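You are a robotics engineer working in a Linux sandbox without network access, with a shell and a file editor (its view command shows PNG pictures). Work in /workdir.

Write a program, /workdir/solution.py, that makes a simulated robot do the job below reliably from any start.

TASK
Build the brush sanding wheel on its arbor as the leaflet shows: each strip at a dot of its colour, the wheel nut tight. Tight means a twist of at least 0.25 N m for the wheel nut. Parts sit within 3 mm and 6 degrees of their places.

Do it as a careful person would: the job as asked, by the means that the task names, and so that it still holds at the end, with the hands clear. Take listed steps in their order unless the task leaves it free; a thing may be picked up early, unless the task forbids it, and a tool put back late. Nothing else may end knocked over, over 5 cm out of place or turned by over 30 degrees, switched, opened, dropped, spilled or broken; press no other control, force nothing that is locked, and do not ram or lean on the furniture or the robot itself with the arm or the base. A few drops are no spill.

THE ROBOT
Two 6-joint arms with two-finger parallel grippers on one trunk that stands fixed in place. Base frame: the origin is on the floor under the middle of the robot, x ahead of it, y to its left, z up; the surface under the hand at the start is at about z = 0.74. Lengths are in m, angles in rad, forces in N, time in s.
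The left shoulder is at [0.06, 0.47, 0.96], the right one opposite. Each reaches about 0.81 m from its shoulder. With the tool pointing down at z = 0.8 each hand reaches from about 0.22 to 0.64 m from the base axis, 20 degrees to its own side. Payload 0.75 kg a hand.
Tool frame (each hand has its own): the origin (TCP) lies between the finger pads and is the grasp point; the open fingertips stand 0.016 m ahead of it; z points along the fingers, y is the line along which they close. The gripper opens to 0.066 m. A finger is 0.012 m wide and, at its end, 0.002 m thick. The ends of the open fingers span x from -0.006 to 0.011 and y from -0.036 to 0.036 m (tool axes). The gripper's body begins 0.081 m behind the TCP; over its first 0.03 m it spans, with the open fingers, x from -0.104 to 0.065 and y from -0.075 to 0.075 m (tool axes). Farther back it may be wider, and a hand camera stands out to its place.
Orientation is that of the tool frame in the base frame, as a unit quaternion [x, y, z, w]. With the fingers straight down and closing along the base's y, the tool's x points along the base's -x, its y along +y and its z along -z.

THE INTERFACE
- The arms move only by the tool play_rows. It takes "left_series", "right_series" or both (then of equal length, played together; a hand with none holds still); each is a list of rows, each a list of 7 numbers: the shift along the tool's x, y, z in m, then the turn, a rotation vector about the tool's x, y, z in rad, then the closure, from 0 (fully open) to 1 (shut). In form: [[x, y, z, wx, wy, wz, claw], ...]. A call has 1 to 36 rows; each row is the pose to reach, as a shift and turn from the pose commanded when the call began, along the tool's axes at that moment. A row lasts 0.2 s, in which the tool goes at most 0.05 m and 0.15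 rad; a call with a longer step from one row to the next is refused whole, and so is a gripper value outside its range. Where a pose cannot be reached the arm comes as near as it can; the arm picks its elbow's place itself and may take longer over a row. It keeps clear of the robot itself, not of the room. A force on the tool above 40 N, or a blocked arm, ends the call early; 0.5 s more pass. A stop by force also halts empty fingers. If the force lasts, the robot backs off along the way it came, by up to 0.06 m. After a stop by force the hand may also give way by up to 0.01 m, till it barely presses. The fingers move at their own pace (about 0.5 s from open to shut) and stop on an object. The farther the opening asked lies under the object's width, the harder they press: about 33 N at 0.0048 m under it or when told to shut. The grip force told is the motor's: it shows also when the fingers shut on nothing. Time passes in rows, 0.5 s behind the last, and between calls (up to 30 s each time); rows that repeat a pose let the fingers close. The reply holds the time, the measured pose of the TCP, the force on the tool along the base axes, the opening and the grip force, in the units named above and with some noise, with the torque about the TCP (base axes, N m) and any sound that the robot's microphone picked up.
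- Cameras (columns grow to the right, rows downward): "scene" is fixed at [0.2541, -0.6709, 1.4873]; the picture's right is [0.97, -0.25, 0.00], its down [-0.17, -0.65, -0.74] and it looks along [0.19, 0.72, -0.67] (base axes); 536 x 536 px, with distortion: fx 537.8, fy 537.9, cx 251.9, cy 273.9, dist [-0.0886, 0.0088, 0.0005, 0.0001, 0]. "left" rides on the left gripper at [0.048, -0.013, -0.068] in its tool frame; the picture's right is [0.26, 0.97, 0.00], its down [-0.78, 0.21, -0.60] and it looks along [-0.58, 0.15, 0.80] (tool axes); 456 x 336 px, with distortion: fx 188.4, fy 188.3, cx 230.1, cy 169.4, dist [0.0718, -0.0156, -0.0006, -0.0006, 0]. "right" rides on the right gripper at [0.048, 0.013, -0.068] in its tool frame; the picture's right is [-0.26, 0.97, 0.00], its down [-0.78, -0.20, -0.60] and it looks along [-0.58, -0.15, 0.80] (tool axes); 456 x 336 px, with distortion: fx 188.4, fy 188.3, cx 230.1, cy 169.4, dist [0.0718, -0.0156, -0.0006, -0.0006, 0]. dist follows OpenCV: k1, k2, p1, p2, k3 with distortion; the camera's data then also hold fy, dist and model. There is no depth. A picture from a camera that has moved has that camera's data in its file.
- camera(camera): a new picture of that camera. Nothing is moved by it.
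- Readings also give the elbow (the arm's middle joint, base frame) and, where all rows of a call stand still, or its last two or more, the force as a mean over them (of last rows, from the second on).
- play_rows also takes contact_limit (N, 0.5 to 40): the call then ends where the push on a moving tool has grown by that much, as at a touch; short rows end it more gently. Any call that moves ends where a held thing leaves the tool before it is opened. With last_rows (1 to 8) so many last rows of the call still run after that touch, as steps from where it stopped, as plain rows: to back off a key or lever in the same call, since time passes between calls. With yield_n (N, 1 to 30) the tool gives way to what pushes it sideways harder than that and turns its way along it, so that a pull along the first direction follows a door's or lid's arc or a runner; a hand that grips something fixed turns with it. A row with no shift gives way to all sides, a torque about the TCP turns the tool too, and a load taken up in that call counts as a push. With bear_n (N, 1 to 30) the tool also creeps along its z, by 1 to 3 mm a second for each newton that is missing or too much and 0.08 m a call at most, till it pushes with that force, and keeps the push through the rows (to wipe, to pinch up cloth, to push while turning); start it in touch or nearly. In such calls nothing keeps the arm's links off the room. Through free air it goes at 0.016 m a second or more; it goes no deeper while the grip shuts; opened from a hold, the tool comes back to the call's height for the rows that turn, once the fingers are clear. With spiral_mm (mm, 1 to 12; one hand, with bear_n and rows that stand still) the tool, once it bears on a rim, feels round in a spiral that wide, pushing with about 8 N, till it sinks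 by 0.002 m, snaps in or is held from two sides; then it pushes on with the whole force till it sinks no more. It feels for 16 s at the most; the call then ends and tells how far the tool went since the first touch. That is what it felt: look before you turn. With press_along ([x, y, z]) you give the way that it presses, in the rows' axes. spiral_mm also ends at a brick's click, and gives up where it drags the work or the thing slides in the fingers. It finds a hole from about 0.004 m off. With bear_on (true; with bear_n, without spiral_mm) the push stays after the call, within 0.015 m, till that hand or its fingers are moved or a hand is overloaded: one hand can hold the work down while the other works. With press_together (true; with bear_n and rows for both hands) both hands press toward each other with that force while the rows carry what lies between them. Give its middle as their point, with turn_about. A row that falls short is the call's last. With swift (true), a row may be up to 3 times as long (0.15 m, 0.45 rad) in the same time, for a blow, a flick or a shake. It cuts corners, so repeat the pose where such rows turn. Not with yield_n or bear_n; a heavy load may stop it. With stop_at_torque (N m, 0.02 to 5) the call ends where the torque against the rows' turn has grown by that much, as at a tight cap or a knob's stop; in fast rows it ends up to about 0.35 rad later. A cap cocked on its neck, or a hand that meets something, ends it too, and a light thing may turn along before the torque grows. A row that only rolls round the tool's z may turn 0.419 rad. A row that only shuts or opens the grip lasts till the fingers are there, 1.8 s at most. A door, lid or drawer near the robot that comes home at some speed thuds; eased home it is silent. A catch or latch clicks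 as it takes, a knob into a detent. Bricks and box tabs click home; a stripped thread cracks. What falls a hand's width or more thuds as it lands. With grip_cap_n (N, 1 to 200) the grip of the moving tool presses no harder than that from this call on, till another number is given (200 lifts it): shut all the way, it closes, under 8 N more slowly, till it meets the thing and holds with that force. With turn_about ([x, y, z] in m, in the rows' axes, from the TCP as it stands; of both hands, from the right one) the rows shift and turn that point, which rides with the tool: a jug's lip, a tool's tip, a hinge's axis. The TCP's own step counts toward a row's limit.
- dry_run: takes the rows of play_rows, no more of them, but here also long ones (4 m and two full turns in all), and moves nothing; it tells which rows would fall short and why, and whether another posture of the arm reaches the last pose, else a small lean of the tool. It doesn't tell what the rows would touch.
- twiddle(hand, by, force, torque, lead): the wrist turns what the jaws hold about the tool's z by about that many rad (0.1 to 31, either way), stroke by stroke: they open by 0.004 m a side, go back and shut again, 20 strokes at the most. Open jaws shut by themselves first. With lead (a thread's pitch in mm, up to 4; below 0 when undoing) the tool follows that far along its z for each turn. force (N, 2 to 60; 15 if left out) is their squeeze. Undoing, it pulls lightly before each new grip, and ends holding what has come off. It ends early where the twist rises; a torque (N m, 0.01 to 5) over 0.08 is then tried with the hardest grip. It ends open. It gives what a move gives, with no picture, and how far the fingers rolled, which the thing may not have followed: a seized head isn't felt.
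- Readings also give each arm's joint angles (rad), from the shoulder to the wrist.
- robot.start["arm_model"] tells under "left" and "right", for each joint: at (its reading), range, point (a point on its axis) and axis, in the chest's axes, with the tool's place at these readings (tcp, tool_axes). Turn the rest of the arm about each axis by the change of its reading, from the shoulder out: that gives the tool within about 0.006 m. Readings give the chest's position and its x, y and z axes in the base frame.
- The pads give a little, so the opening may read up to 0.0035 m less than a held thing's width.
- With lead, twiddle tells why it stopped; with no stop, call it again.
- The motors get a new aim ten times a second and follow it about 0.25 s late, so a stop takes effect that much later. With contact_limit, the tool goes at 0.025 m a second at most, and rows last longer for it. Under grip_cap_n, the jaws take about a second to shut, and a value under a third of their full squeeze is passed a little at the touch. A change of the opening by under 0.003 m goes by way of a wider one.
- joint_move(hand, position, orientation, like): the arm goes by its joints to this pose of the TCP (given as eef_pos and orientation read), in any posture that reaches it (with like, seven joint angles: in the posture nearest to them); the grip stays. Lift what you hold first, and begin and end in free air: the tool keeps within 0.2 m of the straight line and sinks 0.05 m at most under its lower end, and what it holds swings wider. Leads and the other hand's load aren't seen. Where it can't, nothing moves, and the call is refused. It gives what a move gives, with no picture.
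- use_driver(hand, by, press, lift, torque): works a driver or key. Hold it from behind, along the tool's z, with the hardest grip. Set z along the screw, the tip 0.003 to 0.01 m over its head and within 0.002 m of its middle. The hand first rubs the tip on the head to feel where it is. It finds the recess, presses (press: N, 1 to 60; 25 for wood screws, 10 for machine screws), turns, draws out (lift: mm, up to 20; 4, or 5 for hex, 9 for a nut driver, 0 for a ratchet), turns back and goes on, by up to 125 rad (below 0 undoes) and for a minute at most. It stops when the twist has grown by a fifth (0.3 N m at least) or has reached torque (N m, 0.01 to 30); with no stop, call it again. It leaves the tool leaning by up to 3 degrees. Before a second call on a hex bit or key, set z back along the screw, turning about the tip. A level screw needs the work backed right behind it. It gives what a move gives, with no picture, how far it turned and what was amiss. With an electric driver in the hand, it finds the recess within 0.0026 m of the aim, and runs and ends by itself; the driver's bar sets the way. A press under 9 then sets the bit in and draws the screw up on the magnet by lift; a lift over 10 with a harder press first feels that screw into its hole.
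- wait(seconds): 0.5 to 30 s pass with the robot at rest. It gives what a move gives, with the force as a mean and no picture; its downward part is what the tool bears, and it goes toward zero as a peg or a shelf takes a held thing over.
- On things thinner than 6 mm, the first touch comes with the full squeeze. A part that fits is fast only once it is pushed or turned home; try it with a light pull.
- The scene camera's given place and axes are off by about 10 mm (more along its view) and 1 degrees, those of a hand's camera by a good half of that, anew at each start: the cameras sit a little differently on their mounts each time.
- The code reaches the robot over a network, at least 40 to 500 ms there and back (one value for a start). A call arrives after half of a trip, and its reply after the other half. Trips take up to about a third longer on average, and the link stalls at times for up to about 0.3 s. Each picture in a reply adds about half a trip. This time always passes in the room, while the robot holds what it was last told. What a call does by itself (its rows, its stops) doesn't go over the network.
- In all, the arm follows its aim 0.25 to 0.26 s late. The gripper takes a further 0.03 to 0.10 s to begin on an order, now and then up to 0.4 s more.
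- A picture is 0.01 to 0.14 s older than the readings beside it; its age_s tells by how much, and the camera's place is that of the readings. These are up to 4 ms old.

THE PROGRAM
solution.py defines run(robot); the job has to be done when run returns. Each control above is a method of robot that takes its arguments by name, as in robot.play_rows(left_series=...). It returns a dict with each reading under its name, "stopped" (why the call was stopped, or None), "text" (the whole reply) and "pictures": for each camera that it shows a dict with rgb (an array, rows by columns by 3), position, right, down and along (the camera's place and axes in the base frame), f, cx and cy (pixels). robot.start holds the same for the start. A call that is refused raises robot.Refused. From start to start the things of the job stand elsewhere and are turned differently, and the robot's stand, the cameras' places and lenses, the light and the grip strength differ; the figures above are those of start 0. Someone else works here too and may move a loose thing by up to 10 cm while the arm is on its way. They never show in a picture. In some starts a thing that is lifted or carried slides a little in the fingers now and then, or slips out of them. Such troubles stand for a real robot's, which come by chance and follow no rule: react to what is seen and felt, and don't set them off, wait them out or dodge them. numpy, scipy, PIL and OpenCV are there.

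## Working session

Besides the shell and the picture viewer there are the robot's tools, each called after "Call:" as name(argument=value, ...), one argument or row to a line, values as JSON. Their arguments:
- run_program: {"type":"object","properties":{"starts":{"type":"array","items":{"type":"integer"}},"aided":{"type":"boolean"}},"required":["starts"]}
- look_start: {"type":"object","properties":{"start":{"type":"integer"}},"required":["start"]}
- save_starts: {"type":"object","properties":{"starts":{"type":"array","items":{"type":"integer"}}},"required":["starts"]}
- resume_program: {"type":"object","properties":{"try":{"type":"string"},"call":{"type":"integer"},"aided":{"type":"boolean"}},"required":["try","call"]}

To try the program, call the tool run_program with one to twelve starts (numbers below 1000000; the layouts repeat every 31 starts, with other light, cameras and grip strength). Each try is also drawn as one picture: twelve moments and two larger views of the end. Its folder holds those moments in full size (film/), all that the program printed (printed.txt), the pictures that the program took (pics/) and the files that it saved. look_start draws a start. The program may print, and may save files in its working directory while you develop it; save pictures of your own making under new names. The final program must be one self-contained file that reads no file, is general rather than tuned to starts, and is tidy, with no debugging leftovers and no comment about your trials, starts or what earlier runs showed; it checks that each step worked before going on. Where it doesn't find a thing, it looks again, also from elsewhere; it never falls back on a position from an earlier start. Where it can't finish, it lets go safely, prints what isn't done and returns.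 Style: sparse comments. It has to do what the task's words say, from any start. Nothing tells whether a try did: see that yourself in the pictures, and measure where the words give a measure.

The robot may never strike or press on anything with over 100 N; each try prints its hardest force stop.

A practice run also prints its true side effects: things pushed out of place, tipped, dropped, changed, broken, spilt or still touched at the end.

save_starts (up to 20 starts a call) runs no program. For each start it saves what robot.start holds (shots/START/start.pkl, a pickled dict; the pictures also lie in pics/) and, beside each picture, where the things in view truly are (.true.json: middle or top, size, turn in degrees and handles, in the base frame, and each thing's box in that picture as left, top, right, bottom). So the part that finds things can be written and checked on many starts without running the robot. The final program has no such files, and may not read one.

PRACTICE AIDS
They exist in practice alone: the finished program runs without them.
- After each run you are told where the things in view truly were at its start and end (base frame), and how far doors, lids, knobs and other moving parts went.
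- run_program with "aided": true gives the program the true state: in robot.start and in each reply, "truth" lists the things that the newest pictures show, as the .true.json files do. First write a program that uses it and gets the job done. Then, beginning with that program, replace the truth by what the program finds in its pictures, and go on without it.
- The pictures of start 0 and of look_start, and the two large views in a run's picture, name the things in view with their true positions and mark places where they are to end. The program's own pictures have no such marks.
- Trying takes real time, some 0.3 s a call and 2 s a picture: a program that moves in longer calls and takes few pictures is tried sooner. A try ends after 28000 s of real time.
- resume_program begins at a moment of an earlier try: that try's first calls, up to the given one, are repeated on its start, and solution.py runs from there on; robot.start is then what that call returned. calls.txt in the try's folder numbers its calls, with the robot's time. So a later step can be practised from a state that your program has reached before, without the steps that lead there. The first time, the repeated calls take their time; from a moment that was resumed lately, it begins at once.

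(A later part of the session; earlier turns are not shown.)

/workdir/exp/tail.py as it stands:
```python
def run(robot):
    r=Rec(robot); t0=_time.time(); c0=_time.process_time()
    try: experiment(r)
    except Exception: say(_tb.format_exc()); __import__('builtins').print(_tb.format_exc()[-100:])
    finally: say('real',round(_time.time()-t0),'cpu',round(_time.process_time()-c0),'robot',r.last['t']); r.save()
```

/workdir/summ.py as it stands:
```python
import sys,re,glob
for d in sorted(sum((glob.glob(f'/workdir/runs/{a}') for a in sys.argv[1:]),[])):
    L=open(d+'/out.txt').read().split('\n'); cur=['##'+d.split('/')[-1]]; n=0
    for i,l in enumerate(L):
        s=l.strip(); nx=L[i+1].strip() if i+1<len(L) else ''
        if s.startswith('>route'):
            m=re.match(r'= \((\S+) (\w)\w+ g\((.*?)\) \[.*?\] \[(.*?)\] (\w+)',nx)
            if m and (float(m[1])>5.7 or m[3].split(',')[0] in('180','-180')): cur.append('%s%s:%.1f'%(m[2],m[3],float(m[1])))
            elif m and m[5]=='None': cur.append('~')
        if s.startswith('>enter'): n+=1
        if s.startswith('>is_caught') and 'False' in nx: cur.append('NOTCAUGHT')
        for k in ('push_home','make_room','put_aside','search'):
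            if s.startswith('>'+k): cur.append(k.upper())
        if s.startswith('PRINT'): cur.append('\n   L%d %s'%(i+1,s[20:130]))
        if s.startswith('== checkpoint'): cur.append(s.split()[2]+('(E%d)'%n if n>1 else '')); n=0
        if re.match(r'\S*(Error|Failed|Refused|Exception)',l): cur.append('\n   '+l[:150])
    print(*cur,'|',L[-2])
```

```bash
cd /workdir; F='>sunk\|>check_hold\|miss \[\|= True\|^ *File\|^    [a-z^~]'; echo; grep -v "$F" runs/022_start13/out.txt | cut -c1-170 | head -120
```

```text
restored 228.3 347.6 0.45899999999999996
>regain @138 t348
>regain @139 t348
case 021_start13 f2 137
== checkpoint resumed call 140 t 349.4
>attempt hub . . @140 t349
 >slide_on hub @140 t349
  >get_at hub @140 t349
   >search hub @140 t349
    >spot . hub @149 t384
     see#0 hub 0.05 342 [ -0.3  -0.4  -2.8 -70.1  -1.3  -6.6]
     see#0 hub 0.06 315 [  0.4   0.9  -1.6 -75.7  12.2   1.8]
     see#0 hub 0.05 426 [-0.6 -0.2 -8.   6.9  0.2  6.1]
     see#0 hub 0.09 350 [ -0.    4.4   0.9 -47.2   2.3 -17.2]
     see#0 hub 0.10 172 [-0.4 -5.2 -8.2  7.  -1.3  2.8]
     see#0 hub 0.09 172 [-1.3 -5.  -8.2  8.8 -3.2  3. ]
     see#0 hub 0.10 218 [  0.5  -2.    1.7 -17.9   7.6   9.3]
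     see#0 hub 0.10 210 [ -0.1  -3.    1.6 -12.6   5.1   0.1]
     see#0 hub 0.07 219 [ -1.   -1.4   2.2  42.3 -19.5  -3.1]
     see#0 hub 0.20 353 [  5.8  -0.1   2.4   4.7   7.2 -51.6]
     see#0 hub 0.19 343 [  5.3  -0.7   2.8   8.2   9.6 -45.7]
     see#0 hub 0.17 353 [  5.   -1.8   3.6  -2.8  10.3 -10.6]
     see#0 hub 0.11 299 [  -4.6    2.7   -1.     8.7  -11.5 -164. ]
     see#0 hub 0.09 295 [ 0.5  3.4  0.7  9.9  1.4 22.9]
     see#0 hub 0.12 295 [  1.2   4.1   1.9  20.5   5.7 -24.3]
     see#1 hub 0.23 172 [ -2.2   6.   -0.3 -19.7  -2.9  11.4]
     see#1 hub 0.22 173 [  0.5   9.6  -1.1  -7.3   7.4 -15.2]
     see#1 hub 0.25 162 [ -0.6   5.2   3.5 -48.1  14.5  17.4]
     see#1 hub 0.22 165 [ -2.    6.1   4.3 -67.7  -2.7  14.3]
     see#1 hub 0.25 158 [  2.8  14.2   1.  -77.6   9.8 -26.6]
     see#1 hub 0.19 163 [  2.4  15.2   1.  -57.3  17.7  -7.3]
     see#1 hub 0.19 170 [ -1.8   4.   -0.1 -76.3   0.5   3.9]
     see#1 hub 0.23 156 [ -0.7  11.3   0.4 -78.4   9.8  -2.5]
     see#1 hub 0.22 167 [  0.6   2.4   1.6 -66.6  20.3 -16.1]
     see#1 hub 0.21 328 [ -0.6  -5.7   1.6   4.1 -13.1  44.7]
     see#1 hub 0.23 325 [ -1.7  -5.   -0.1  33.1 -14.6 -57.3]
     see#1 hub 0.26 334 [ -2.1  -6.1   2.2  -2.2 -26.2   7.2]
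     see#1 hub 0.22 354 [  7.   -3.4   3.1 -24.5  10.7 -46.2]
     see#1 hub 0.22 362 [  3.4  -1.3   2.4 -38.6   1.  134.8]
     see#1 hub 0.21 362 [  6.   -4.6   2.5 -28.5  -2.8  70.6]
     see#1 hub 0.17 325 [  1.3  -0.8  -1.1  24.7   4.7 -29.8]
     see#1 hub 0.19 339 [ -1.3  -1.5   0.   10.9  -3.  -64. ]
     see#1 hub 0.17 333 [ -1.1  -1.4  -0.4  19.1 -11.  -33.2]
     see#2 hub 0.13 172 [-0.8 10.  -0.4 18.6 -1.3 -3.3]
     see#2 hub 0.19 183 [ -0.9 -13.4   1.9   3.1  -0.7 -23.8]
     see#2 hub 0.15 182 [  2.    8.7  -0.8  40.3 -15.3   3. ]
     see#2 hub 0.16 322 [  2.1  -5.1 -14.1 -56.1  -3.1  -9.7]
     see#2 hub 0.14 308 [  4.8   9.5 -16.3 103.  -25.5   8.3]
     see#2 hub 0.15 311 [  3.   11.1   8.4 -67.9  19.7   8.4]
     see#2 hub 0.15 152 [ 1.   7.2  0.4 58.4 -4.1  0.7]
     see#2 hub 0.17 162 [ 2.4  7.3 -0.  29.  -7.9  1.4]
     see#2 hub 0.16 152 [  5.9  12.1   0.2 109.1 -44.3  -0.2]
     see#2 hub 0.17 362 [   0.8   14.3   -3.4   -8.4  -13.4 -205.6]
     see#2 hub 0.18 356 [  0.2   2.2   1.   12.2 -12.4 -31.6]
     see#2 hub 0.16 362 [-5.9 -3.5  1.9 17.8 10.1 23.1]
     see#2 hub 0.08 362 [ -2.6  -1.9   2.2  -6.2   6.7 -45.1]
     see#2 hub 0.09 350 [-3.3 -2.2  2.1 -9.4 19.6 89.6]
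     see#2 hub 0.09 358 [-5.2 -4.9  1.7 -2.   5.4  9.3]
     see#2 hub 0.08 342 [  2.9   7.3  -0.1   1.1  -3.5 -62.8]
     see#2 hub 0.09 342 [ 2.7 -0.1  2.6  3.5 -1.3 65.2]
     see#2 hub 0.08 341 [ 3.7 -3.  -0.3  9.2 -6.9  4.8]
     spotted 3 False
     = False
    >spot . hub @195 t459
     see#0 hub 0.17 166 [  0.7   6.5   2.7 -55.7   2.    5. ]
     see#0 hub 0.14 152 [ -0.5  -4.2  -1.2 -64.3  14.1  12.8]
     see#0 hub 0.11 169 [ 0.7  1.3 -0.2 20.5 -9.3 -0.3]
     see#0 hub 0.12 345 [ -2.  -15.    1.   25.2  -5.2   3.4]
     see#0 hub 0.12 306 [ -3.1 -12.9  -0.5 -31.4  17.7   2.2]
     see#0 hub 0.15 183 [ -1.   -3.3  -7.7 -52.6  18.5   1.3]
     see#0 hub 0.09 352 [  0.7   6.9   0.7 124.1  -2.6   3.6]
     see#0 hub 0.10 363 [-2.2 -8.2  1.1 33.6  2.2 21.7]
     see#0 hub 0.16 363 [ -8.4 -14.6   0.3 -22.9  15.8   5.3]
     see#0 hub 0.20 353 [  5.8  -0.1   2.4   4.7   7.2 -51.6]
     see#0 hub 0.19 343 [  5.3  -0.7   2.8   8.2   9.6 -45.7]
     see#0 hub 0.17 353 [  5.   -1.8   3.6  -2.8  10.3 -10.6]
     see#1 hub 0.24 172 [ -2.6   8.5  -1.9 -24.2  -5.7  11. ]
     see#1 hub 0.26 158 [ -0.1  -9.4  -0.1 -41.4   4.2  -3.4]
     see#1 hub 0.16 182 [  2.3  11.3   0.9  49.5 -14.5   4. ]
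     see#1 hub 0.22 165 [ -2.    6.1   4.3 -67.7  -2.7  14.3]
     see#1 hub 0.25 158 [  2.8  14.2   1.  -77.6   9.8 -26.6]
     see#1 hub 0.19 163 [  2.4  15.2   1.  -57.3  17.7  -7.3]
     see#1 hub 0.18 171 [ -0.2  -6.9  -6.9 -25.8   1.2  20.3]
     see#1 hub 0.13 172 [ -1.   -7.3  -7.5 -41.1   8.4  26.3]
     see#1 hub 0.11 182 [ -3.   -4.9  -6.9 -50.5  21.8  -3.4]
     see#1 hub 0.19 313 [  2.   -0.3  -0.4 -14.1  -5.4  97.9]
     see#1 hub 0.21 318 [  2.2  -1.3  -1.2   7.2 -17.3   9.4]
     see#1 hub 0.26 334 [ -1.5  -4.3   2.2  -2.2 -25.7   9.3]
     see#1 hub 0.20 344 [ 0.3  4.5 -0.6 31.1 -9.  24.7]
     see#1 hub 0.15 281 [ 12.2   3.6  -0.6  32.6  -4.  -71.7]
     see#1 hub 0.16 348 [ 2.4  5.8 -1.6 26.8 -6.3 -6. ]
     see#1 hub 0.17 325 [  1.3  -0.8  -1.1  24.7   4.7 -29.8]
     see#1 hub 0.19 339 [ -1.3  -1.5   0.   10.9  -3.  -64. ]
     see#1 hub 0.17 333 [ -1.1  -1.4  -0.4  19.1 -11.  -33.2]
     see#2 hub 0.08 332 [-0.5 -2.3  3.1 -5.1  3.3  5.7]
     see#2 hub 0.10 342 [  3.5   3.1 -12.9 -55.    7.3   9.3]
     see#2 hub 0.07 342 [  3.5   5.2  -4.9 -72.1  25.2   2.6]
     see#2 hub 0.05 360 [ 0.8  7.7 -2.7 52.7 -0.2  4.8]
     see#2 hub 0.07 347 [ -0.9  -4.4  -1.8 -57.3  12.8   6.8]
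     see#2 hub 0.06 347 [ -1.4  -1.7   4.9 -46.5  19.   -7.4]
     see#2 hub 0.18 357 [   0.8   14.3   -3.4   -8.4  -13.4 -205.6]
     see#2 hub 0.18 356 [  0.2   2.2   1.   12.2 -12.4 -31.6]
     see#2 hub 0.16 362 [-5.9 -3.5  1.9 17.8 10.1 23.1]
     see#2 hub 0.09 359 [  -3.5   -3.     2.7   -8.    14.2 -103.4]
     see#2 hub 0.08 348 [ -2.5  -2.5   1.5  -7.4  11.1 -34.6]
     see#2 hub 0.08 353 [-5.5 -6.8  0.3  1.1  0.6  6.9]
     see#2 hub 0.08 342 [  2.9   7.3  -0.1   1.1  -3.5 -62.8]
     see#2 hub 0.09 342 [ 2.7 -0.1  2.6  3.5 -1.3 65.2]
     see#2 hub 0.08 341 [ 3.7 -3.  -0.3  9.2 -6.9  4.8]
     see#3 hub 0.04 322 [ -0.6   4.1   4.9 -81.5  -6.3   4.7]
     see#3 hub 0.06 347 [-0.  -3.4 -6.7 -4.8 -0.2 11.1]
     see#3 hub 0.08 337 [ 0.5  2.8  2.7  6.5 -1.2  4.9]
     see#3 hub 0.07 285 [   1.    -8.9  -12.9 -116.7   -2.6    5.2]
     see#3 hub 0.09 309 [ -1.4  -5.2  -3.5 127.6 -32.   13.2]
     see#3 hub 0.08 334 [ -1.8  -4.7  -2.3  92.2 -42.7   4.2]
     see#3 hub 0.06 223 [  0.7   6.2  -0.7 -45.7   2.   -3.1]
     see#3 hub 0.06 170 [  0.   -0.1   0.6 -14.    2.9   0.5]
     see#3 hub 0.03 442 [ -0.2  -0.2  -1.7 -71.8  33.6   2.5]
     see#3 hub 0.26 353 [-3.7 -0.6  1.  -1.1 18.6 53.9]
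     see#3 hub 0.28 343 [ -3.2   0.1   1.2   1.8  15.4 -31.4]
```

```bash
cd /workdir && F='>sunk\|>check_hold\|= True\|^ *File'; grep -v "$F" runs/024_start5/out.txt | cut -c1-170 | grep -v "miss \[" | head -90; echo; grep -v "$F" runs/025_start1/out.txt | cut -c1-170 | head -40; python3 summ.py '023*'
```

```text
restored 92.9 94.6 0.0040000000000000036
case 021_start5 stock 0
== checkpoint resumed call 53 t 94.6
lay 1.0431332996244063
>pick left spacer collar g(0,50) [0.0 0.0 0.0 30] @53 t95
 see#0 spacer collar 0.66 92 [ -1.   -0.3  -2.   -2.2 -13.8   0. ]
>set_down left [370.0 252.0 758.0 -90] 0.058 @61 t123
  held#1 2 best 0.80 [ 1.8 -0.1  0.8 -6.2 -9.6 -0. ]
>attempt spacer collar . . @71 t154
 >slide_on spacer collar @71 t154
  >get_at spacer collar @71 t154
   >search spacer collar @71 t154
    >spot . spacer collar @77 t168
     see#2 spacer collar 0.73 50 [ 1.   8.4  0.4 31.6 -4.  -0.1]
     see#2 spacer collar 0.31 50 [ -2.  -11.6  17.7  19.9  -2.3   0. ]
     see#2 spacer collar 0.68 90 [  1.2   9.8   1.9 271.6 -13.5   0. ]
     see#3 spacer collar 0.14 107 [ -1.7  -2.5 -10.6  10.3   4.    0.1]
     see#3 spacer collar 0.62 58 [  0.5 -10.3   3.4  84.3  -1.1  -0.2]
     see#3 spacer collar 0.69 89 [ -1.8  -4.1 -11.8  14.1 -13.1  -0.2]
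     see#4 spacer collar 0.82 50 [  3.   -3.8  14.8 237.8  13.9   1. ]
     see#4 spacer collar 0.37 89 [  0.2   1.2   7.6 209.   -6.6   0. ]
     see#4 spacer collar 0.56 89 [-1.5 -2.3  1.  69.4 -9.  -0. ]
     spotted 3 (array([372.3, 259.6, 753.2]), 'up', array([-10.,  -0.,  -0.]), 'x', array([  0.,   0., -10.]))
  >route spacer collar . 0.1352 @77 t168
   = (4.053 left g(0,50) [0.0 0.0 0.0 180] [370.0 0.0 740.0 160] None)
  >pick left spacer collar g(0,50) [0.0 0.0 0.0 180] @77 t168
   see#5 spacer collar 0.68 93 [ 2.8 -0.9 -1.7  4.1  4.7  0.3]
  >set_down left [370.0 0.0 740.0 160] 0.058 @83 t195
    held#6 2 best 0.86 [ 1.6 -0.2  1.2  0.2 -2.8 -0. ]
  >get_at spacer collar @92 t223
  >route spacer collar . 0.1352 @92 t223
   = (1.043 left g(0,40) [0.0 0.0 0.0 10] [522.0 31.1 754.0 110] 0)
  >pick left spacer collar g(0,40) [0.0 0.0 0.0 10] @92 t223
   see#7 spacer collar 0.68 96 [ 0.   0.5 -1.3 -4.5 -3.  -0. ]
   held#8 2 best 0.85 [ 0.2 -0.1  0.  -3.1 -2.7 -0. ]
  >enter left [522.0 31.1 844.2 110] 0.0007 True @102 t246
    = 0.003632
    = 0.01011
 >is_seated spacer collar @110 t274
  see#9 spacer collar 0.75 96 [-0.1 -0.5 -0.3 -2.8  5.3 -0.1]
== checkpoint s1 call 111 t 274.5
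>attempt flange . . @111 t274
 >slide_on flange @111 t274
  >get_at flange @111 t274
  >route flange . 0.1192 @111 t274
   = (2.878 right g(0,35) [0.0 0.0 0.0 -160] [522.0 31.1 770.0 -130] 0)
  >pick right flange g(0,35) [0.0 0.0 0.0 -160] @111 t274
   see#10 flange 0.76 91 [-0.  -0.8  2.1  5.4 -3.8 -0. ]
   held#11 1 best 0.82 [ 0.1  0.2  0.6  5.4 -5.6 -0. ]
  >enter right [522.0 31.1 844.2 -130] 0.0007 True @122 t304
    = 0.004016
    = 0.00999
 >is_seated flange @129 t327
  see#12 flange 0.65 92 [ 0.1  0.9 -0.6  6.3 -7.5 -0.5]
== checkpoint f2 call 130 t 326.6
lay 0.5707963267948966
>pick left hub g(0,45) [0.0 0.0 0.0 60] @130 t327
 see#13 hub 0.64 422 [ 0.6 -1.5 -0.  -0.9 -6.8  1.9]
>set_down left [370.0 50.0 769.0 -90] 0.066 @138 t359
  held#14 3 best 0.78 [  1.5  -0.3   0.2  -1.9 -12.7   5.9]
lay 2.1712651924636894
>pick right hub g(0,140) [0.0 0.0 0.0 0] @147 t385
 see#15 hub 0.71 256 [ -0.4   1.2   1.  -14.2  -2.8  -5.4]
>set_down right [370.0 0.0 800.0 0] 0.066 @154 t408
  held#16 3 best 0.77 [ 1.2 -0.1  5.9  2.3 -2.8 -1.2]
 >regain @162 t427
 ! Stopped the right arm row 3 (row 3: the arm would meet the robot's body; short by 0.003 m and 0.0 rad)
Traceback (most recent call last):
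<run_path>.Stopped: the right arm row 3 (row 3: the arm would meet the robot's body; short by 0.003 m and 0.0 rad)


restored 1173.1 1189.6 1.375
>regain @469 t1190
>regain @470 t1190
case 021_start1 f15 468
== checkpoint resumed call 471 t 1191.2
>attempt flange . . @471 t1191
 >slide_on flange @471 t1191
  >get_at flange @471 t1191
  >route flange . 0.0492 @471 t1191
   = (2.263 left g(0,35) [0.0 0.0 0.0 150] [525.4 32.4 839.7 140] 0)
  >pick left flange g(0,35) [0.0 0.0 0.0 150] @471 t1191
   see#0 flange 0.04 90 [-19.1 -16.7   1.2   0.3  -2.6  -0. ]
   ! Lost the flange is not where it was
  ! Lost the flange is not where it was
PRINT Trying again: the flange is not where it was.
 >slide_on flange @474 t1196
  >get_at flange @474 t1196
   >search flange @474 t1196
    >spot . flange @480 t1207
     spotted 3 (array([791.4, 306.6, 742.8]), 'up', array([ 0.,  0., 10.]), 'x', array([10., -0.,  0.]))
   >make_room flange @480 t1207
    = False
   >drag flange @480 t1207
   >search flange @484 t1218
    >spot . flange @490 t1226
     spotted 3 (array([791.9, 306.1, 742.5]), 'up', array([ 0.,  0., 10.]), 'x', array([10.,  0.,  0.]))
   >make_room flange @490 t1226
    = False
   >drag flange @490 t1226
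   >search flange @494 t1238
    >spot . flange @500 t1246
     spotted 3 (array([791.8, 306. , 742.6]), 'up', array([ 0.,  0., 10.]), 'x', array([10.,  0.,  0.]))
   >make_room flange @500 t1246
    = False
   >drag flange @500 t1246
   >search flange @504 t1258
    >spot . flange @510 t1266
     spotted 3 (array([791.9, 306. , 742.5]), 'up', array([ 0.,  0., 10.]), 'x', array([10.,  0.,  0.]))
   >make_room flange @510 t1266
    = False
##023_start25 resumed s1 MAKE_ROOM f2 h3 | real 312 cpu 15 robot 384.2
```

```bash
cd /workdir && wc -l src/*.py && cat exp/rec.py && cat exp/e9.py && cat build.py
```

```text
   121 src/a_geom.py
   232 src/b_edges.py
   302 src/c_models.py
   245 src/d_arm.py
   332 src/e_find.py
   154 src/f_cell.py
   316 src/g_handle.py
   321 src/h_job.py
     9 src/i_run.py
  2032 total
import pickle as _pk, time as _time, traceback as _tb, functools as _ft
np.set_printoptions(linewidth=200,suppress=True,precision=1)
_out=open('out.txt','w',buffering=1); _R=[None]
def say(*a): _out.write(' '.join(map(str,a))+'\n')
class Rec:
    def __init__(s,r): s.r=r; s.start=r.start; s.Refused=r.Refused; s.log=[]; s.pics=[]; s.tag=''; s.last=r.start; s.extra={'fits':[],'start':r.start}; s.n0=0; _R[0]=s
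    def __getattr__(s,n):
        def f(**kw):
            rep=getattr(s.r,n)(**kw)
            if n=='camera':
                p=rep['pictures'][kw['camera']]
                s.pics.append(dict(p,tag=s.tag,cam=kw['camera'],call=s.n0+len(s.log)+1,truth=rep.get('truth'),state={k:v for k,v in s.last.items() if k not in('pictures','text','truth','arm_model')}))
            else: s.last=rep
            s.log.append((n,kw,{k:v for k,v in rep.items() if k not in('pictures','truth')},s.tag))
            return rep
        return f
    def save(s): _pk.dump({'log':s.log,'pics':s.pics,'extra':s.extra},open('log.pkl','wb'))
_KINDS={k.name:k for k in (COLLAR,FLANGE,HUB,NUT,COARSE,FINE,RACK,WHEEL)}
def _enc(o,job):
    if isinstance(o,Kind): return ('K',o.name)
    if isinstance(o,Thing): return ('T',job.things.index(o))
    if isinstance(o,Arm): return ('A',job.arms.index(o))
    if isinstance(o,Block): return ('B',dict(o.__dict__))
    if isinstance(o,Grasp): return ('G',dict(o.__dict__))
    if isinstance(o,list): return ('L',[_enc(x,job) for x in o])
    return ('V',o)
def _dec(e,job):
    k,v=e
    if k=='K': return _KINDS[v]
    if k=='T': return job.things[v]
    if k=='A': return job.arms[v]
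    if k=='B': b=Block.__new__(Block); b.__dict__.update(v); return b
    if k=='G': b=Grasp.__new__(Grasp); b.press=0; b.__dict__.update(v); return b
    if k=='L': return [_dec(x,job) for x in v]
    return v
def checkpoint(job,name):
    r=_R[0]; E=lambda o,skip=():{k:_enc(v,job) for k,v in o.__dict__.items() if k not in skip+('robot','reply','sightings')}
    st=dict(job=E(job,('arms','things')),arms=[E(a) for a in job.arms],things=[E(t) for t in job.things],call=r.n0+len(r.log),t=r.last['t'],q=r.last['left_joint angles']+r.last['right_joint angles'])
    r.extra.setdefault('cp',{})[name]=st; r.extra.update(plate=job.plate,offsets=[a.offsets for a in job.arms],mounts=[a.mount for a in job.arms],given=[a.given_mount for a in job.arms])
    say('== checkpoint',name,'call',st['call'],'t',st['t'])
def restore(r,run,name):
    st=_pk.load(open(f'/workdir/runs/{run}/log.pkl','rb'))['extra']['cp'][name]
    job=Job.__new__(Job); job.robot=r; job.arms=[Arm.__new__(Arm) for _ in st['arms']]; job.things=[Thing(None) for _ in st['things']]
    job.barred=[]; job.overviews=1
    for o,d in [(job,st['job'])]+list(zip(job.arms,st['arms']))+list(zip(job.things,st['things'])): o.__dict__.update({k:_dec(v,job) for k,v in d.items()})
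    for a in job.arms: a.robot=r
    r.n0=st['call']; rep=r.wait(seconds=0.5)
    say('restored',st['t'],rep['t'],np.abs(np.array(rep['left_joint angles']+rep['right_joint angles'])-st['q']).max())
    for a in job.arms: a.take(rep)
    return job
def _short(v):
    if isinstance(v,Thing): return v.kind.name
    if isinstance(v,Kind): return v.name
    if isinstance(v,Arm): return v.side
    if isinstance(v,Grasp): return 'g(%d,%d)'%(np.arctan2(-v.T[1,2],-v.T[0,2])/DEG,round(np.arccos(-v.T[2,2])/DEG))
    if isinstance(v,np.ndarray) and v.shape==(4,4): return '[%.1f %.1f %.1f %.0f]'%(*v[:3,3]*1000,yaw_of(v)/DEG)
    if isinstance(v,(bool,np.bool_,int,np.integer,str)) or v is None: return str(v)
    if isinstance(v,(float,np.floating)): return '%.4g'%v
    if isinstance(v,tuple): return '('+' '.join(map(_short,v))+')'
    return '.'
_depth=[0]
def trace(cls,*names):
    for n in names:
        def w(f,n):
            def g(self,*a,**k):
                r=_R[0]; old=r.tag; r.tag=n; say(' '*_depth[0]+f'>{n}',*map(_short,a),f"@{r.n0+len(r.log)} t{r.last['t']:.0f}"); _depth[0]+=1
                try:
                    res=f(self,*a,**k)
                    if _short(res) not in('None','.'): say(' '*_depth[0]+'=',_short(res))
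                    return res
                except Exception as e: say(' '*_depth[0]+'!',type(e).__name__,e); raise
                finally: _depth[0]-=1; r.tag=old
            return g
        if hasattr(cls,n): setattr(cls,n,w(getattr(cls,n),n))
_sight=sight; _quiet=[0]
def sight(view,kind,guess,*a,**k):
    f=_sight(view,kind,guess,*a,**k)
    if not _quiet[0]:
        _R[0].extra['fits'].append((view.n,kind.name,inv(view.T)@guess,f.T,f.score))
        if _R[0].tag=='check_hold': return f
        say(' '*_depth[0]+f'see#{view.n}',kind.name,'%.2f'%f.score,f.count,to_vec(inv(guess)@f.world)*1000)
    return f
def _hush(f):
    def g(*a,**k):
        _quiet[0]+=1
        try: return f(*a,**k)
        finally: _quiet[0]-=1
    return g
for _n in ('find_round','find_racks','confirm'):
    if _n in globals(): globals()[_n]=_hush(globals()[_n])
_look=Arm.look
def _l(s): v=_look(s); v.n=len(_R[0].pics)-1; return v
Arm.look=_l
_learn=Arm.learn
def _le(s,T,g):
    p=s.load.held[:3,3] if s.load else np.zeros(3)
    if g>0.3: say(' '*_depth[0]+'miss',(apply(s.T,p)-apply(T,p))*1000)
    _learn(s,T,g)
Arm.learn=_le
_ch=Job.check_hold
def _c(s,arm):
    h=arm.load.held; n=len(_R[0].extra['fits'])
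    try: return _ch(s,arm)
    finally:
        F=_R[0].extra['fits'][n:]
        if arm.load: say(' '*_depth[0]+'held#%d'%F[0][0],len(F),'best %.2f'%max(f[4] for f in F),to_vec(inv(h)@arm.load.held)*1000)
Job.check_hold=_c
_sp=Job.spot
def _s(s,v,t):
    r=_sp(s,v,t); say(' '*_depth[0]+'spotted',len(v),t.T is not None and (apply(t.T,t.kind.middle)*1000,'up',t.T[2,:3]*10,'x',t.T[:3,0]*10)); return r
Job.spot=_s
trace(Arm,'regain')
trace(Job,'attempt','route','pick','set_down','check_hold','enter','sunk','slide_on','slot_in','is_caught','slot_state','is_seated','push_home','start_nut','screw_down','stroke','search','spot','put_aside','make_room','move_aside','lift_out')
_att=Job.attempt
def _a(s,t,*a):
    _att(s,t,*a); checkpoint(s,t.kind.name[0]+str(sum(x.fitted for x in s.things)))
Job.attempt=_a
_ts=Job.take_stock
def _t(s):
    _ts(s); checkpoint(s,'stock')
    for t in s.things:
        if t.rack is None: say(t.kind.name,_short(t.T))
    say('plate',_short(s.plate),[a.offsets*1000 for a in s.arms])
Job.take_stock=_t
_nh=nut_height
def nut_height(*a):
    h=_nh(*a); say(' '*_depth[0]+'nut height',h and round(h*1000,1)); return h
print=lambda *a: say('PRINT',*a)
def resume(r,cases):
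    """cases: (run, checkpoint, call, function)"""
    for run,cp,call,f in cases:
        L=_pk.load(open(f'/workdir/runs/{run}/log.pkl','rb')); c0=L['extra']['cp'][cp]['call']; n0=L['extra'].get('n0',0)
        reps=[c for c in L['log'][:(call or c0)-n0] if c[0]!='camera']
        if abs(reps[-1][2]['t']-r.start.get('t',reps[-1][2]['t']))<2.5 and (not 'left_eef_pos' in r.start or np.allclose(reps[-1][2]['left_eef_pos']+reps[-1][2]['right_eef_pos'],list(r.start['left_eef_pos'])+list(r.start['right_eef_pos']),atol=0.002)): break
    else: raise Exception('no case')
    job=restore(r,run,cp); r.n0=r.extra['n0']=call or c0
    if call:
        for a in job.arms:
            a.closure=1-min(a.width,OPEN)/OPEN; a.regain()
        job.working=max(job.arms,key=lambda a:np.abs(a.q-job.rest_angles(a)).max())
    say('case',run,cp,call); checkpoint(job,'resumed'); f(job)
trace(Job,'drag','get_at','keep_handy')
def hub_lying(job):
    job.loose(HUB)[0].lose(); job.stack_up(HUB)
def far_flange(job):
    job.stack_up(FLANGE)
def tight(job):
    job.stack_up(COLLAR); job.stack_up(FLANGE)
    for thing in job.loose(FLANGE, NUT): job.insist(job.keep_handy, thing)
    job.stack_up(HUB)
def lay(job,thing,T,grasps):
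    # practice only: puts a thing down in another attitude
    pick,pt=job.hold_costs(thing,[thing.T],0.04,grasps); put,qt=job.hold_costs(thing,T,0.04,grasps)
    n,a,g=np.unravel_index((pick+put).argmin(),put.shape); say('lay',(pick+put).min()); K=thing.kind.turns
    job.pick(job.arms[a],thing,grasps[g],K[pt[0,a,g]]); job.set_down(job.arms[a],T[n]@K[qt[n,a,g]],grasps[g].opening)
def topple(job):
    c=job.loose(COLLAR)[0]; h=job.loose(HUB)[0]
    S=lambda t:[T for T,k in zip(*job.stations(t,lying=True)) if k<0.5 and T[2,2]<0.5]
    lay(job,c,S(c),COLLAR.grasps); c.lose(); job.stack_up(COLLAR); job.stack_up(FLANGE)
    lay(job,h,S(h),HUB.grasps+HUB.lying_grasps)
    lay(job,h,[T@pose(rot_y(np.pi),0.06*UP) for T,k in zip(*job.stations(h)) if k<0.5],HUB.lying_grasps); h.lose(); job.stack_up(HUB)
def experiment(r):
    resume(r,[('021_start13','f2',137,hub_lying),('021_start1','f15',468,far_flange),('021_start25','stock',0,tight),('021_start5','stock',0,topple)])
import sys,glob
s='\n\n'.join(open(f).read().strip()+'\n' for f in sorted(glob.glob('/workdir/src/*.py')))
if len(sys.argv)>1:
    s+='\n\n'+open('/workdir/exp/rec.py').read()+'\n\n'+open(f'/workdir/exp/{sys.argv[1]}.py').read()+'\n\n'+open('/workdir/exp/tail.py').read()
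open('/workdir/solution.py','w').write(s)
```

```bash
cd /workdir && cat src/d_arm.py
```

```text
# ---------------------------------------------------------------- arms

UPPER_ARM, FOREARM, HAND, ELBOW_BEND = 0.30585, 0.3, 0.1997, 0.1963
JOINT_LOW = np.array([-2.95, -1.7, ELBOW_BEND + 0.3, -2.6, 0.25, -2.95])
JOINT_HIGH = np.array([2.95, 1.15, 2.9, 2.6, 2.1, 2.95])
PADS = shift(0.0045, 0, 0.001)
BACK_OFF = np.array([5, 9, 10, 12, 12, 12]) * 1e-3
HELD_UP = 12 * MM


@functools.lru_cache(maxsize=64)
def hand_bulk(opening):
    """Points on the fingers and the gripper's body, the room that each needs, and the same as convex solids."""
    back = np.array([0, 6, 12, 19, 27, 36, 46, 58, 70, 84.0])
    faces = ((0.1 * back, np.minimum(4.8 + 0.37 * back, 28)),
             (np.minimum(2.1 + 0.43 * back, 42), np.minimum(4.8 + 0.2 * back, 28)))
    fingers = np.concatenate([np.c_[a * half, side * (opening / MM / 2 + y), 16 - back]
                              for y, half in faces for a in (-1, 0, 1) for side in (-1, 1)])
    body = np.array([(x, y, z) for x in (-108, -85, -65, -45, -22, 0, 22, 42, 61) for y in np.linspace(-75, 75, 9)
                     for z in (-81, -125) if abs(y) < 40 or -70 < x < 50], float)
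    boxes = (((-113, 66), (-42, 42), (-76, -130)), ((-70, 47), (-80, 80), (-76, -130)), ((30, 66), (-35, 35), (-67, -130)),
             ((-45, 45), (-45, 45), (-130, -240)))
    solids = [fingers[side * fingers[:, 1] > 0] for side in (-1, 1)] + [list(itertools.product(*box)) for box in boxes]
    return (np.r_[fingers, body] * MM, np.r_[0.02 * (16 - fingers[:, 2]), np.full(len(body), 5.0)] * MM,
            [hull(np.array(corners) * MM) for corners in solids])


class Arm:
    """One arm, steered in true tool poses: joint offsets and the camera's mount are measured, friction is fed forward."""

    def __init__(self, robot, side):
        self.robot, self.side = robot, side
        self.sign = -1 if side == "left" else 1
        self.shoulder = np.array([0.06, -0.47 * self.sign, 0.96])
        self.offsets = np.zeros(6)
        self.trim = np.zeros((3, 6))
        self.take(robot.start)
        self.command, self.closure, self.way = None, 0.0, np.zeros(6)
        view = View(robot.start["pictures"][side])
        self.lens, self.given_mount = (view.f, view.c), inv(view.given) @ self.read
        self.mount = self.given_mount @ PADS
        self.load, self.grasp = None, None

    def take(self, reply):
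        side = self.side
        self.read = pose(Rotation.from_quat(reply[side + "_orientation"]).as_matrix(), reply[side + "_eef_pos"])
        self.angles = np.delete(np.array(reply[side + "_joint angles"], float), 2)
        self.width = reply[side + "_gripper_width"]
        self.reply = reply

    def forward(self, q):
        a, b = q[1] + ELBOW_BEND, q[1] + q[2]
        base = rot_z(self.sign * q[0])
        wrist = self.shoulder + base @ [UPPER_ARM * np.sin(a) + FOREARM * np.sin(b), 0,
                                        UPPER_ARM * np.cos(a) + FOREARM * np.cos(b)]
        R = base @ rot_y(b) @ rot_z(self.sign * q[3]) @ rot_y(q[4]) @ rot_z(self.sign * q[5])
        return pose(R, wrist + HAND * R[:, 2]) @ PADS

    def inverse(self, T):
        """Joint angles for one pose or a stack of them; beyond reach the elbow comes out straight."""
        T = T @ inv(PADS)
        w = T[..., :3, 3] - HAND * T[..., :3, 2] - self.shoulder
        bend = np.arccos(np.clip(((w ** 2).sum(-1) - UPPER_ARM ** 2 - FOREARM ** 2) / (2 * UPPER_ARM * FOREARM), -1, 1))
        bearing = np.arctan2(w[..., 1], w[..., 0])
        a = np.arctan2(np.hypot(w[..., 0], w[..., 1]), w[..., 2]) - np.arctan2(FOREARM * np.sin(bend),
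                                                                              UPPER_ARM + FOREARM * np.cos(bend))
        base = Rotation.from_euler("ZY", np.stack([bearing, a + bend], -1).reshape(-1, 2)).as_matrix()
        M = base.reshape(T.shape[:-2] + (3, 3)).swapaxes(-1, -2) @ T[..., :3, :3]
        return np.stack([self.sign * bearing, a - ELBOW_BEND, bend + ELBOW_BEND,
                         self.sign * np.arctan2(M[..., 1, 2], M[..., 0, 2]), np.arccos(np.clip(M[..., 2, 2], -1, 1)),
                         self.sign * np.arctan2(M[..., 2, 1], -M[..., 2, 0])], -1)

    def slack(self, T):
        """How far the joints stay from their limits at these poses (rad)."""
        q = self.inverse(T)
        return np.minimum(q - JOINT_LOW, JOINT_HIGH - q).min(-1)

    @property
    def q(self):
        return self.inverse(self.read @ PADS) + self.offsets

    @property
    def T(self):
        return self.forward(self.q)

    def lag(self, q, way):
        """Where the joints come to rest beside their command after moving each way (-1, 0, 1)."""
        lever = np.linalg.norm((self.forward(q)[:3, 3] - self.shoulder)[:2]) / 0.57
        sag = np.array([0, 0.0195 * lever, 0.007, 0, 0.003, 0])
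        friction = np.array([0.002, 0.0135 * lever, 0.007, 0.003, 0.003, 0.002])
        trim = np.where(way == 0, (self.trim[1] + self.trim[2]) / 2, self.trim[way.astype(int), np.arange(6)])
        return sag - friction * way + trim

    def order(self, q, way):
        return self.forward(q - self.offsets - self.lag(q, way)) @ inv(PADS)

    def jump(self, q):
        """A joint move; afterwards the commanded pose is known again."""
        C = self.order(q, np.sign(q - self.q) * (np.abs(q - self.q) > 0.002))
        self.take(self.robot.joint_move(hand=self.side, position=C[:3, 3].tolist(),
                                        orientation=Rotation.from_matrix(C[:3, :3]).as_quat().tolist(),
                                        like=np.insert(q - self.offsets, 2, 0).tolist()))
        self.command = C

    def regain(self):
        """After a call that ended early, commands the pose at which the arm stands."""
        try:
            self.jump(self.q)
        except self.robot.Refused:
            self.command = self.read

    def play(self, orders, openings=None, **options):
        rows, last = [], self.command
        for C, closure in zip(orders, [1 - o / OPEN for o in openings] if openings else [self.closure] * len(orders)):
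            far, angle = gap(last, C)
            n = int(max(far / 0.048, angle / 0.145)) + 1
            rows += [(blend(last, C, k / n), closure) for k in range(1, n + 1)]
            last = C
        for i in range(0, len(rows), 36):
            series = [[*to_vec(inv(self.command) @ C).tolist(), float(c)] for C, c in rows[i:i + 36]]
            self.take(self.robot.play_rows(**{self.side + "_series": series}, **options))
            self.command, self.closure = rows[i:i + 36][-1]
            why = self.reply["stopped"] or next((v for k, v in self.reply.items() if "out of reach" in k), None)
            if why:
                self.regain()
            if self.load and (self.width < 0.4 * self.grasp.width or "left the tool" in (why or "")):
                raise Lost(f"the {self.release().kind.name} slipped out of the fingers")
            if why:
                raise Stopped(f"the {self.side} arm {why}")

    def release(self):
        thing, self.load = self.load, None
        thing.T = self.T @ thing.held
        return thing

    def orders(self, path):
        out, last, way = [], self.q, np.zeros(6)
        for q in path:
            moved = np.abs(q - last) > 0.0012
            way, last = np.where(moved, np.sign(q - last), way), np.where(moved, q, last)
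            out.append(self.order(q, way))
        return out

    def follow(self, path, opening=None, **options):
        self.play(self.orders(path), None if opening is None else [opening] * len(path), **options)

    def straight(self, A, B, step):
        far, angle = gap(A, B)
        n = int(max(far / step, angle / 0.11)) + 1
        return list(self.inverse(np.array([blend(A, B, k / n) for k in range(1, n + 1)])))

    def line(self, T, step=0.015):
        self.follow(self.straight(self.T, T, step))

    def run_in(self, T, start, rows):
        """Eases into T from start with every joint first backed off, so that friction holds each by a like amount."""
        path = self.inverse(np.array([blend(start, T, 1 - (1 - k / rows) ** 1.4) for k in range(rows + 1)]))
        self.way = way = np.where(path[-1] < path[0], -1.0, 1.0)
        self.play([self.order(path[0] - way * BACK_OFF, -way)] * 2 + [self.order(q, way) for q in path])

    def learn(self, T, gain):
        """Takes the miss of a run into T as a correction for the next runs."""
        where, miss = (self.way.astype(int), np.arange(6)), np.clip(self.q - self.inverse(T), -0.012, 0.012)
        if gap(self.T, T)[0] < HELD_UP:
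            self.trim[where] = np.clip(self.trim[where] + gain * miss, -0.025, 0.025)

    def near(self, T, start, rows=5):
        self.run_in(T, start, rows)
        self.learn(T, 0.2)

    def reach(self, T, start, tolerance, tries, point=(0, 0, 0)):
        """Runs in till the point (tool frame) is where it lies at pose T, in height less exactly; returns the miss."""
        for _ in range(tries):
            self.run_in(T, start, 16)
            miss = np.linalg.norm((apply(self.T, point) - apply(T, point)) * [1, 1, 0.25])
            self.learn(T, 0.45)
            if miss < tolerance:
                break
        return miss

    def press_on(self, A, B, step=0.6 * MM):
        """Carries the last run on from pose A to pose B."""
        self.play([self.order(q, self.way) for q in self.straight(A, B, step)])

    def grip(self, *openings):
        self.play([self.command] * len(openings), [min(opening, OPEN) for opening in openings])
        return self.width

    def look(self):
        view = View(self.robot.camera(camera=self.side)["pictures"][self.side])
        view.arm, view.width = self, self.width
        view.q = self.inverse(view.given @ self.given_mount @ PADS)
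        self.place(view)
        return view

    def place(self, view):
        view.tool = self.forward(view.q + self.offsets)
        view.T = view.tool @ inv(self.mount)
        view.blockers = [(self.mount, finger_shape(view.width).solids)]

    def shows(self, points, T):
        """The share of the points that would lie well inside the picture, clear of fingers and load, with the tool at T."""
        P = apply(self.mount @ inv(T), np.atleast_2d(points))
        u, v = (P[:, :2] / np.maximum(P[:, 2:], 1e-3) * self.lens[0] + self.lens[1]).T
        ok = (0.04 < P[:, 2]) & (P[:, 2] < 0.2) & (25 < v) & (v < self.lens[1][1]) & (25 < u) & (u < 2 * self.lens[1][0] - 25)
        if self.load:
            F = inv(self.mount @ self.load.held)
            ok &= ~hidden(apply(F, P), F[:3, 3], self.load.kind.shape.solids, 2 * MM)
        return ok.mean()

    def aim(self, target, toward, lean, distance, above=0.35):
        """The tool pose that shows the target at this distance, so far above the picture's middle (rad)."""
        camera = inv(self.mount)
        ray = unit(rot_y(above) @ (camera[:3, 2] * [1, 0.6, 1]))
        R = leaning(toward, lean)
        return pose(R, np.asarray(target) - R @ (camera[:3, 3] + ray * distance))

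    def fit_mount(self, views):
        prior, held = self.given_mount @ PADS, np.diag(np.array([0.006] * 3 + [0.008] * 3) ** -2)
        best = Fit(prior)
        for view in views:
            view.blockers, shape = [], finger_shape(view.width)
            shape.solids = []
            if best.score > 0.9:
                continue

            def nearness(T):
                offset, clear = match_edges(view, *shape.visible(view, T)[1:], 8)
                return -(clear * np.exp(-(offset / 5) ** 2)).mean()

            starts = sorted((prior @ shift(*d) for d in itertools.product(np.arange(-15, 16, 5) * MM, repeat=3)), key=nearness)
            best = max([best] + [fit_edges(view, shape, T, prior, held, (12, 9, 6, 4, 3, 2, 1.5)) for T in starts[:6]],
                       key=lambda fit: fit.score)
        if best.score < 0.6:
            raise Failed(f"the {self.side} camera does not show its fingers")
        T = best.T
        for view in views:
            shape = finger_shape(view.width)
            shape.solids = []
            fit = fit_edges(view, shape, T, prior, held, (3, 2, 1.5, 1.5))
            if fit.score > 0.8:
                T, prior, held = fit.T, fit.T, held + fit.info / len(views)
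        self.mount = T
        for view in views:
            self.place(view)
```

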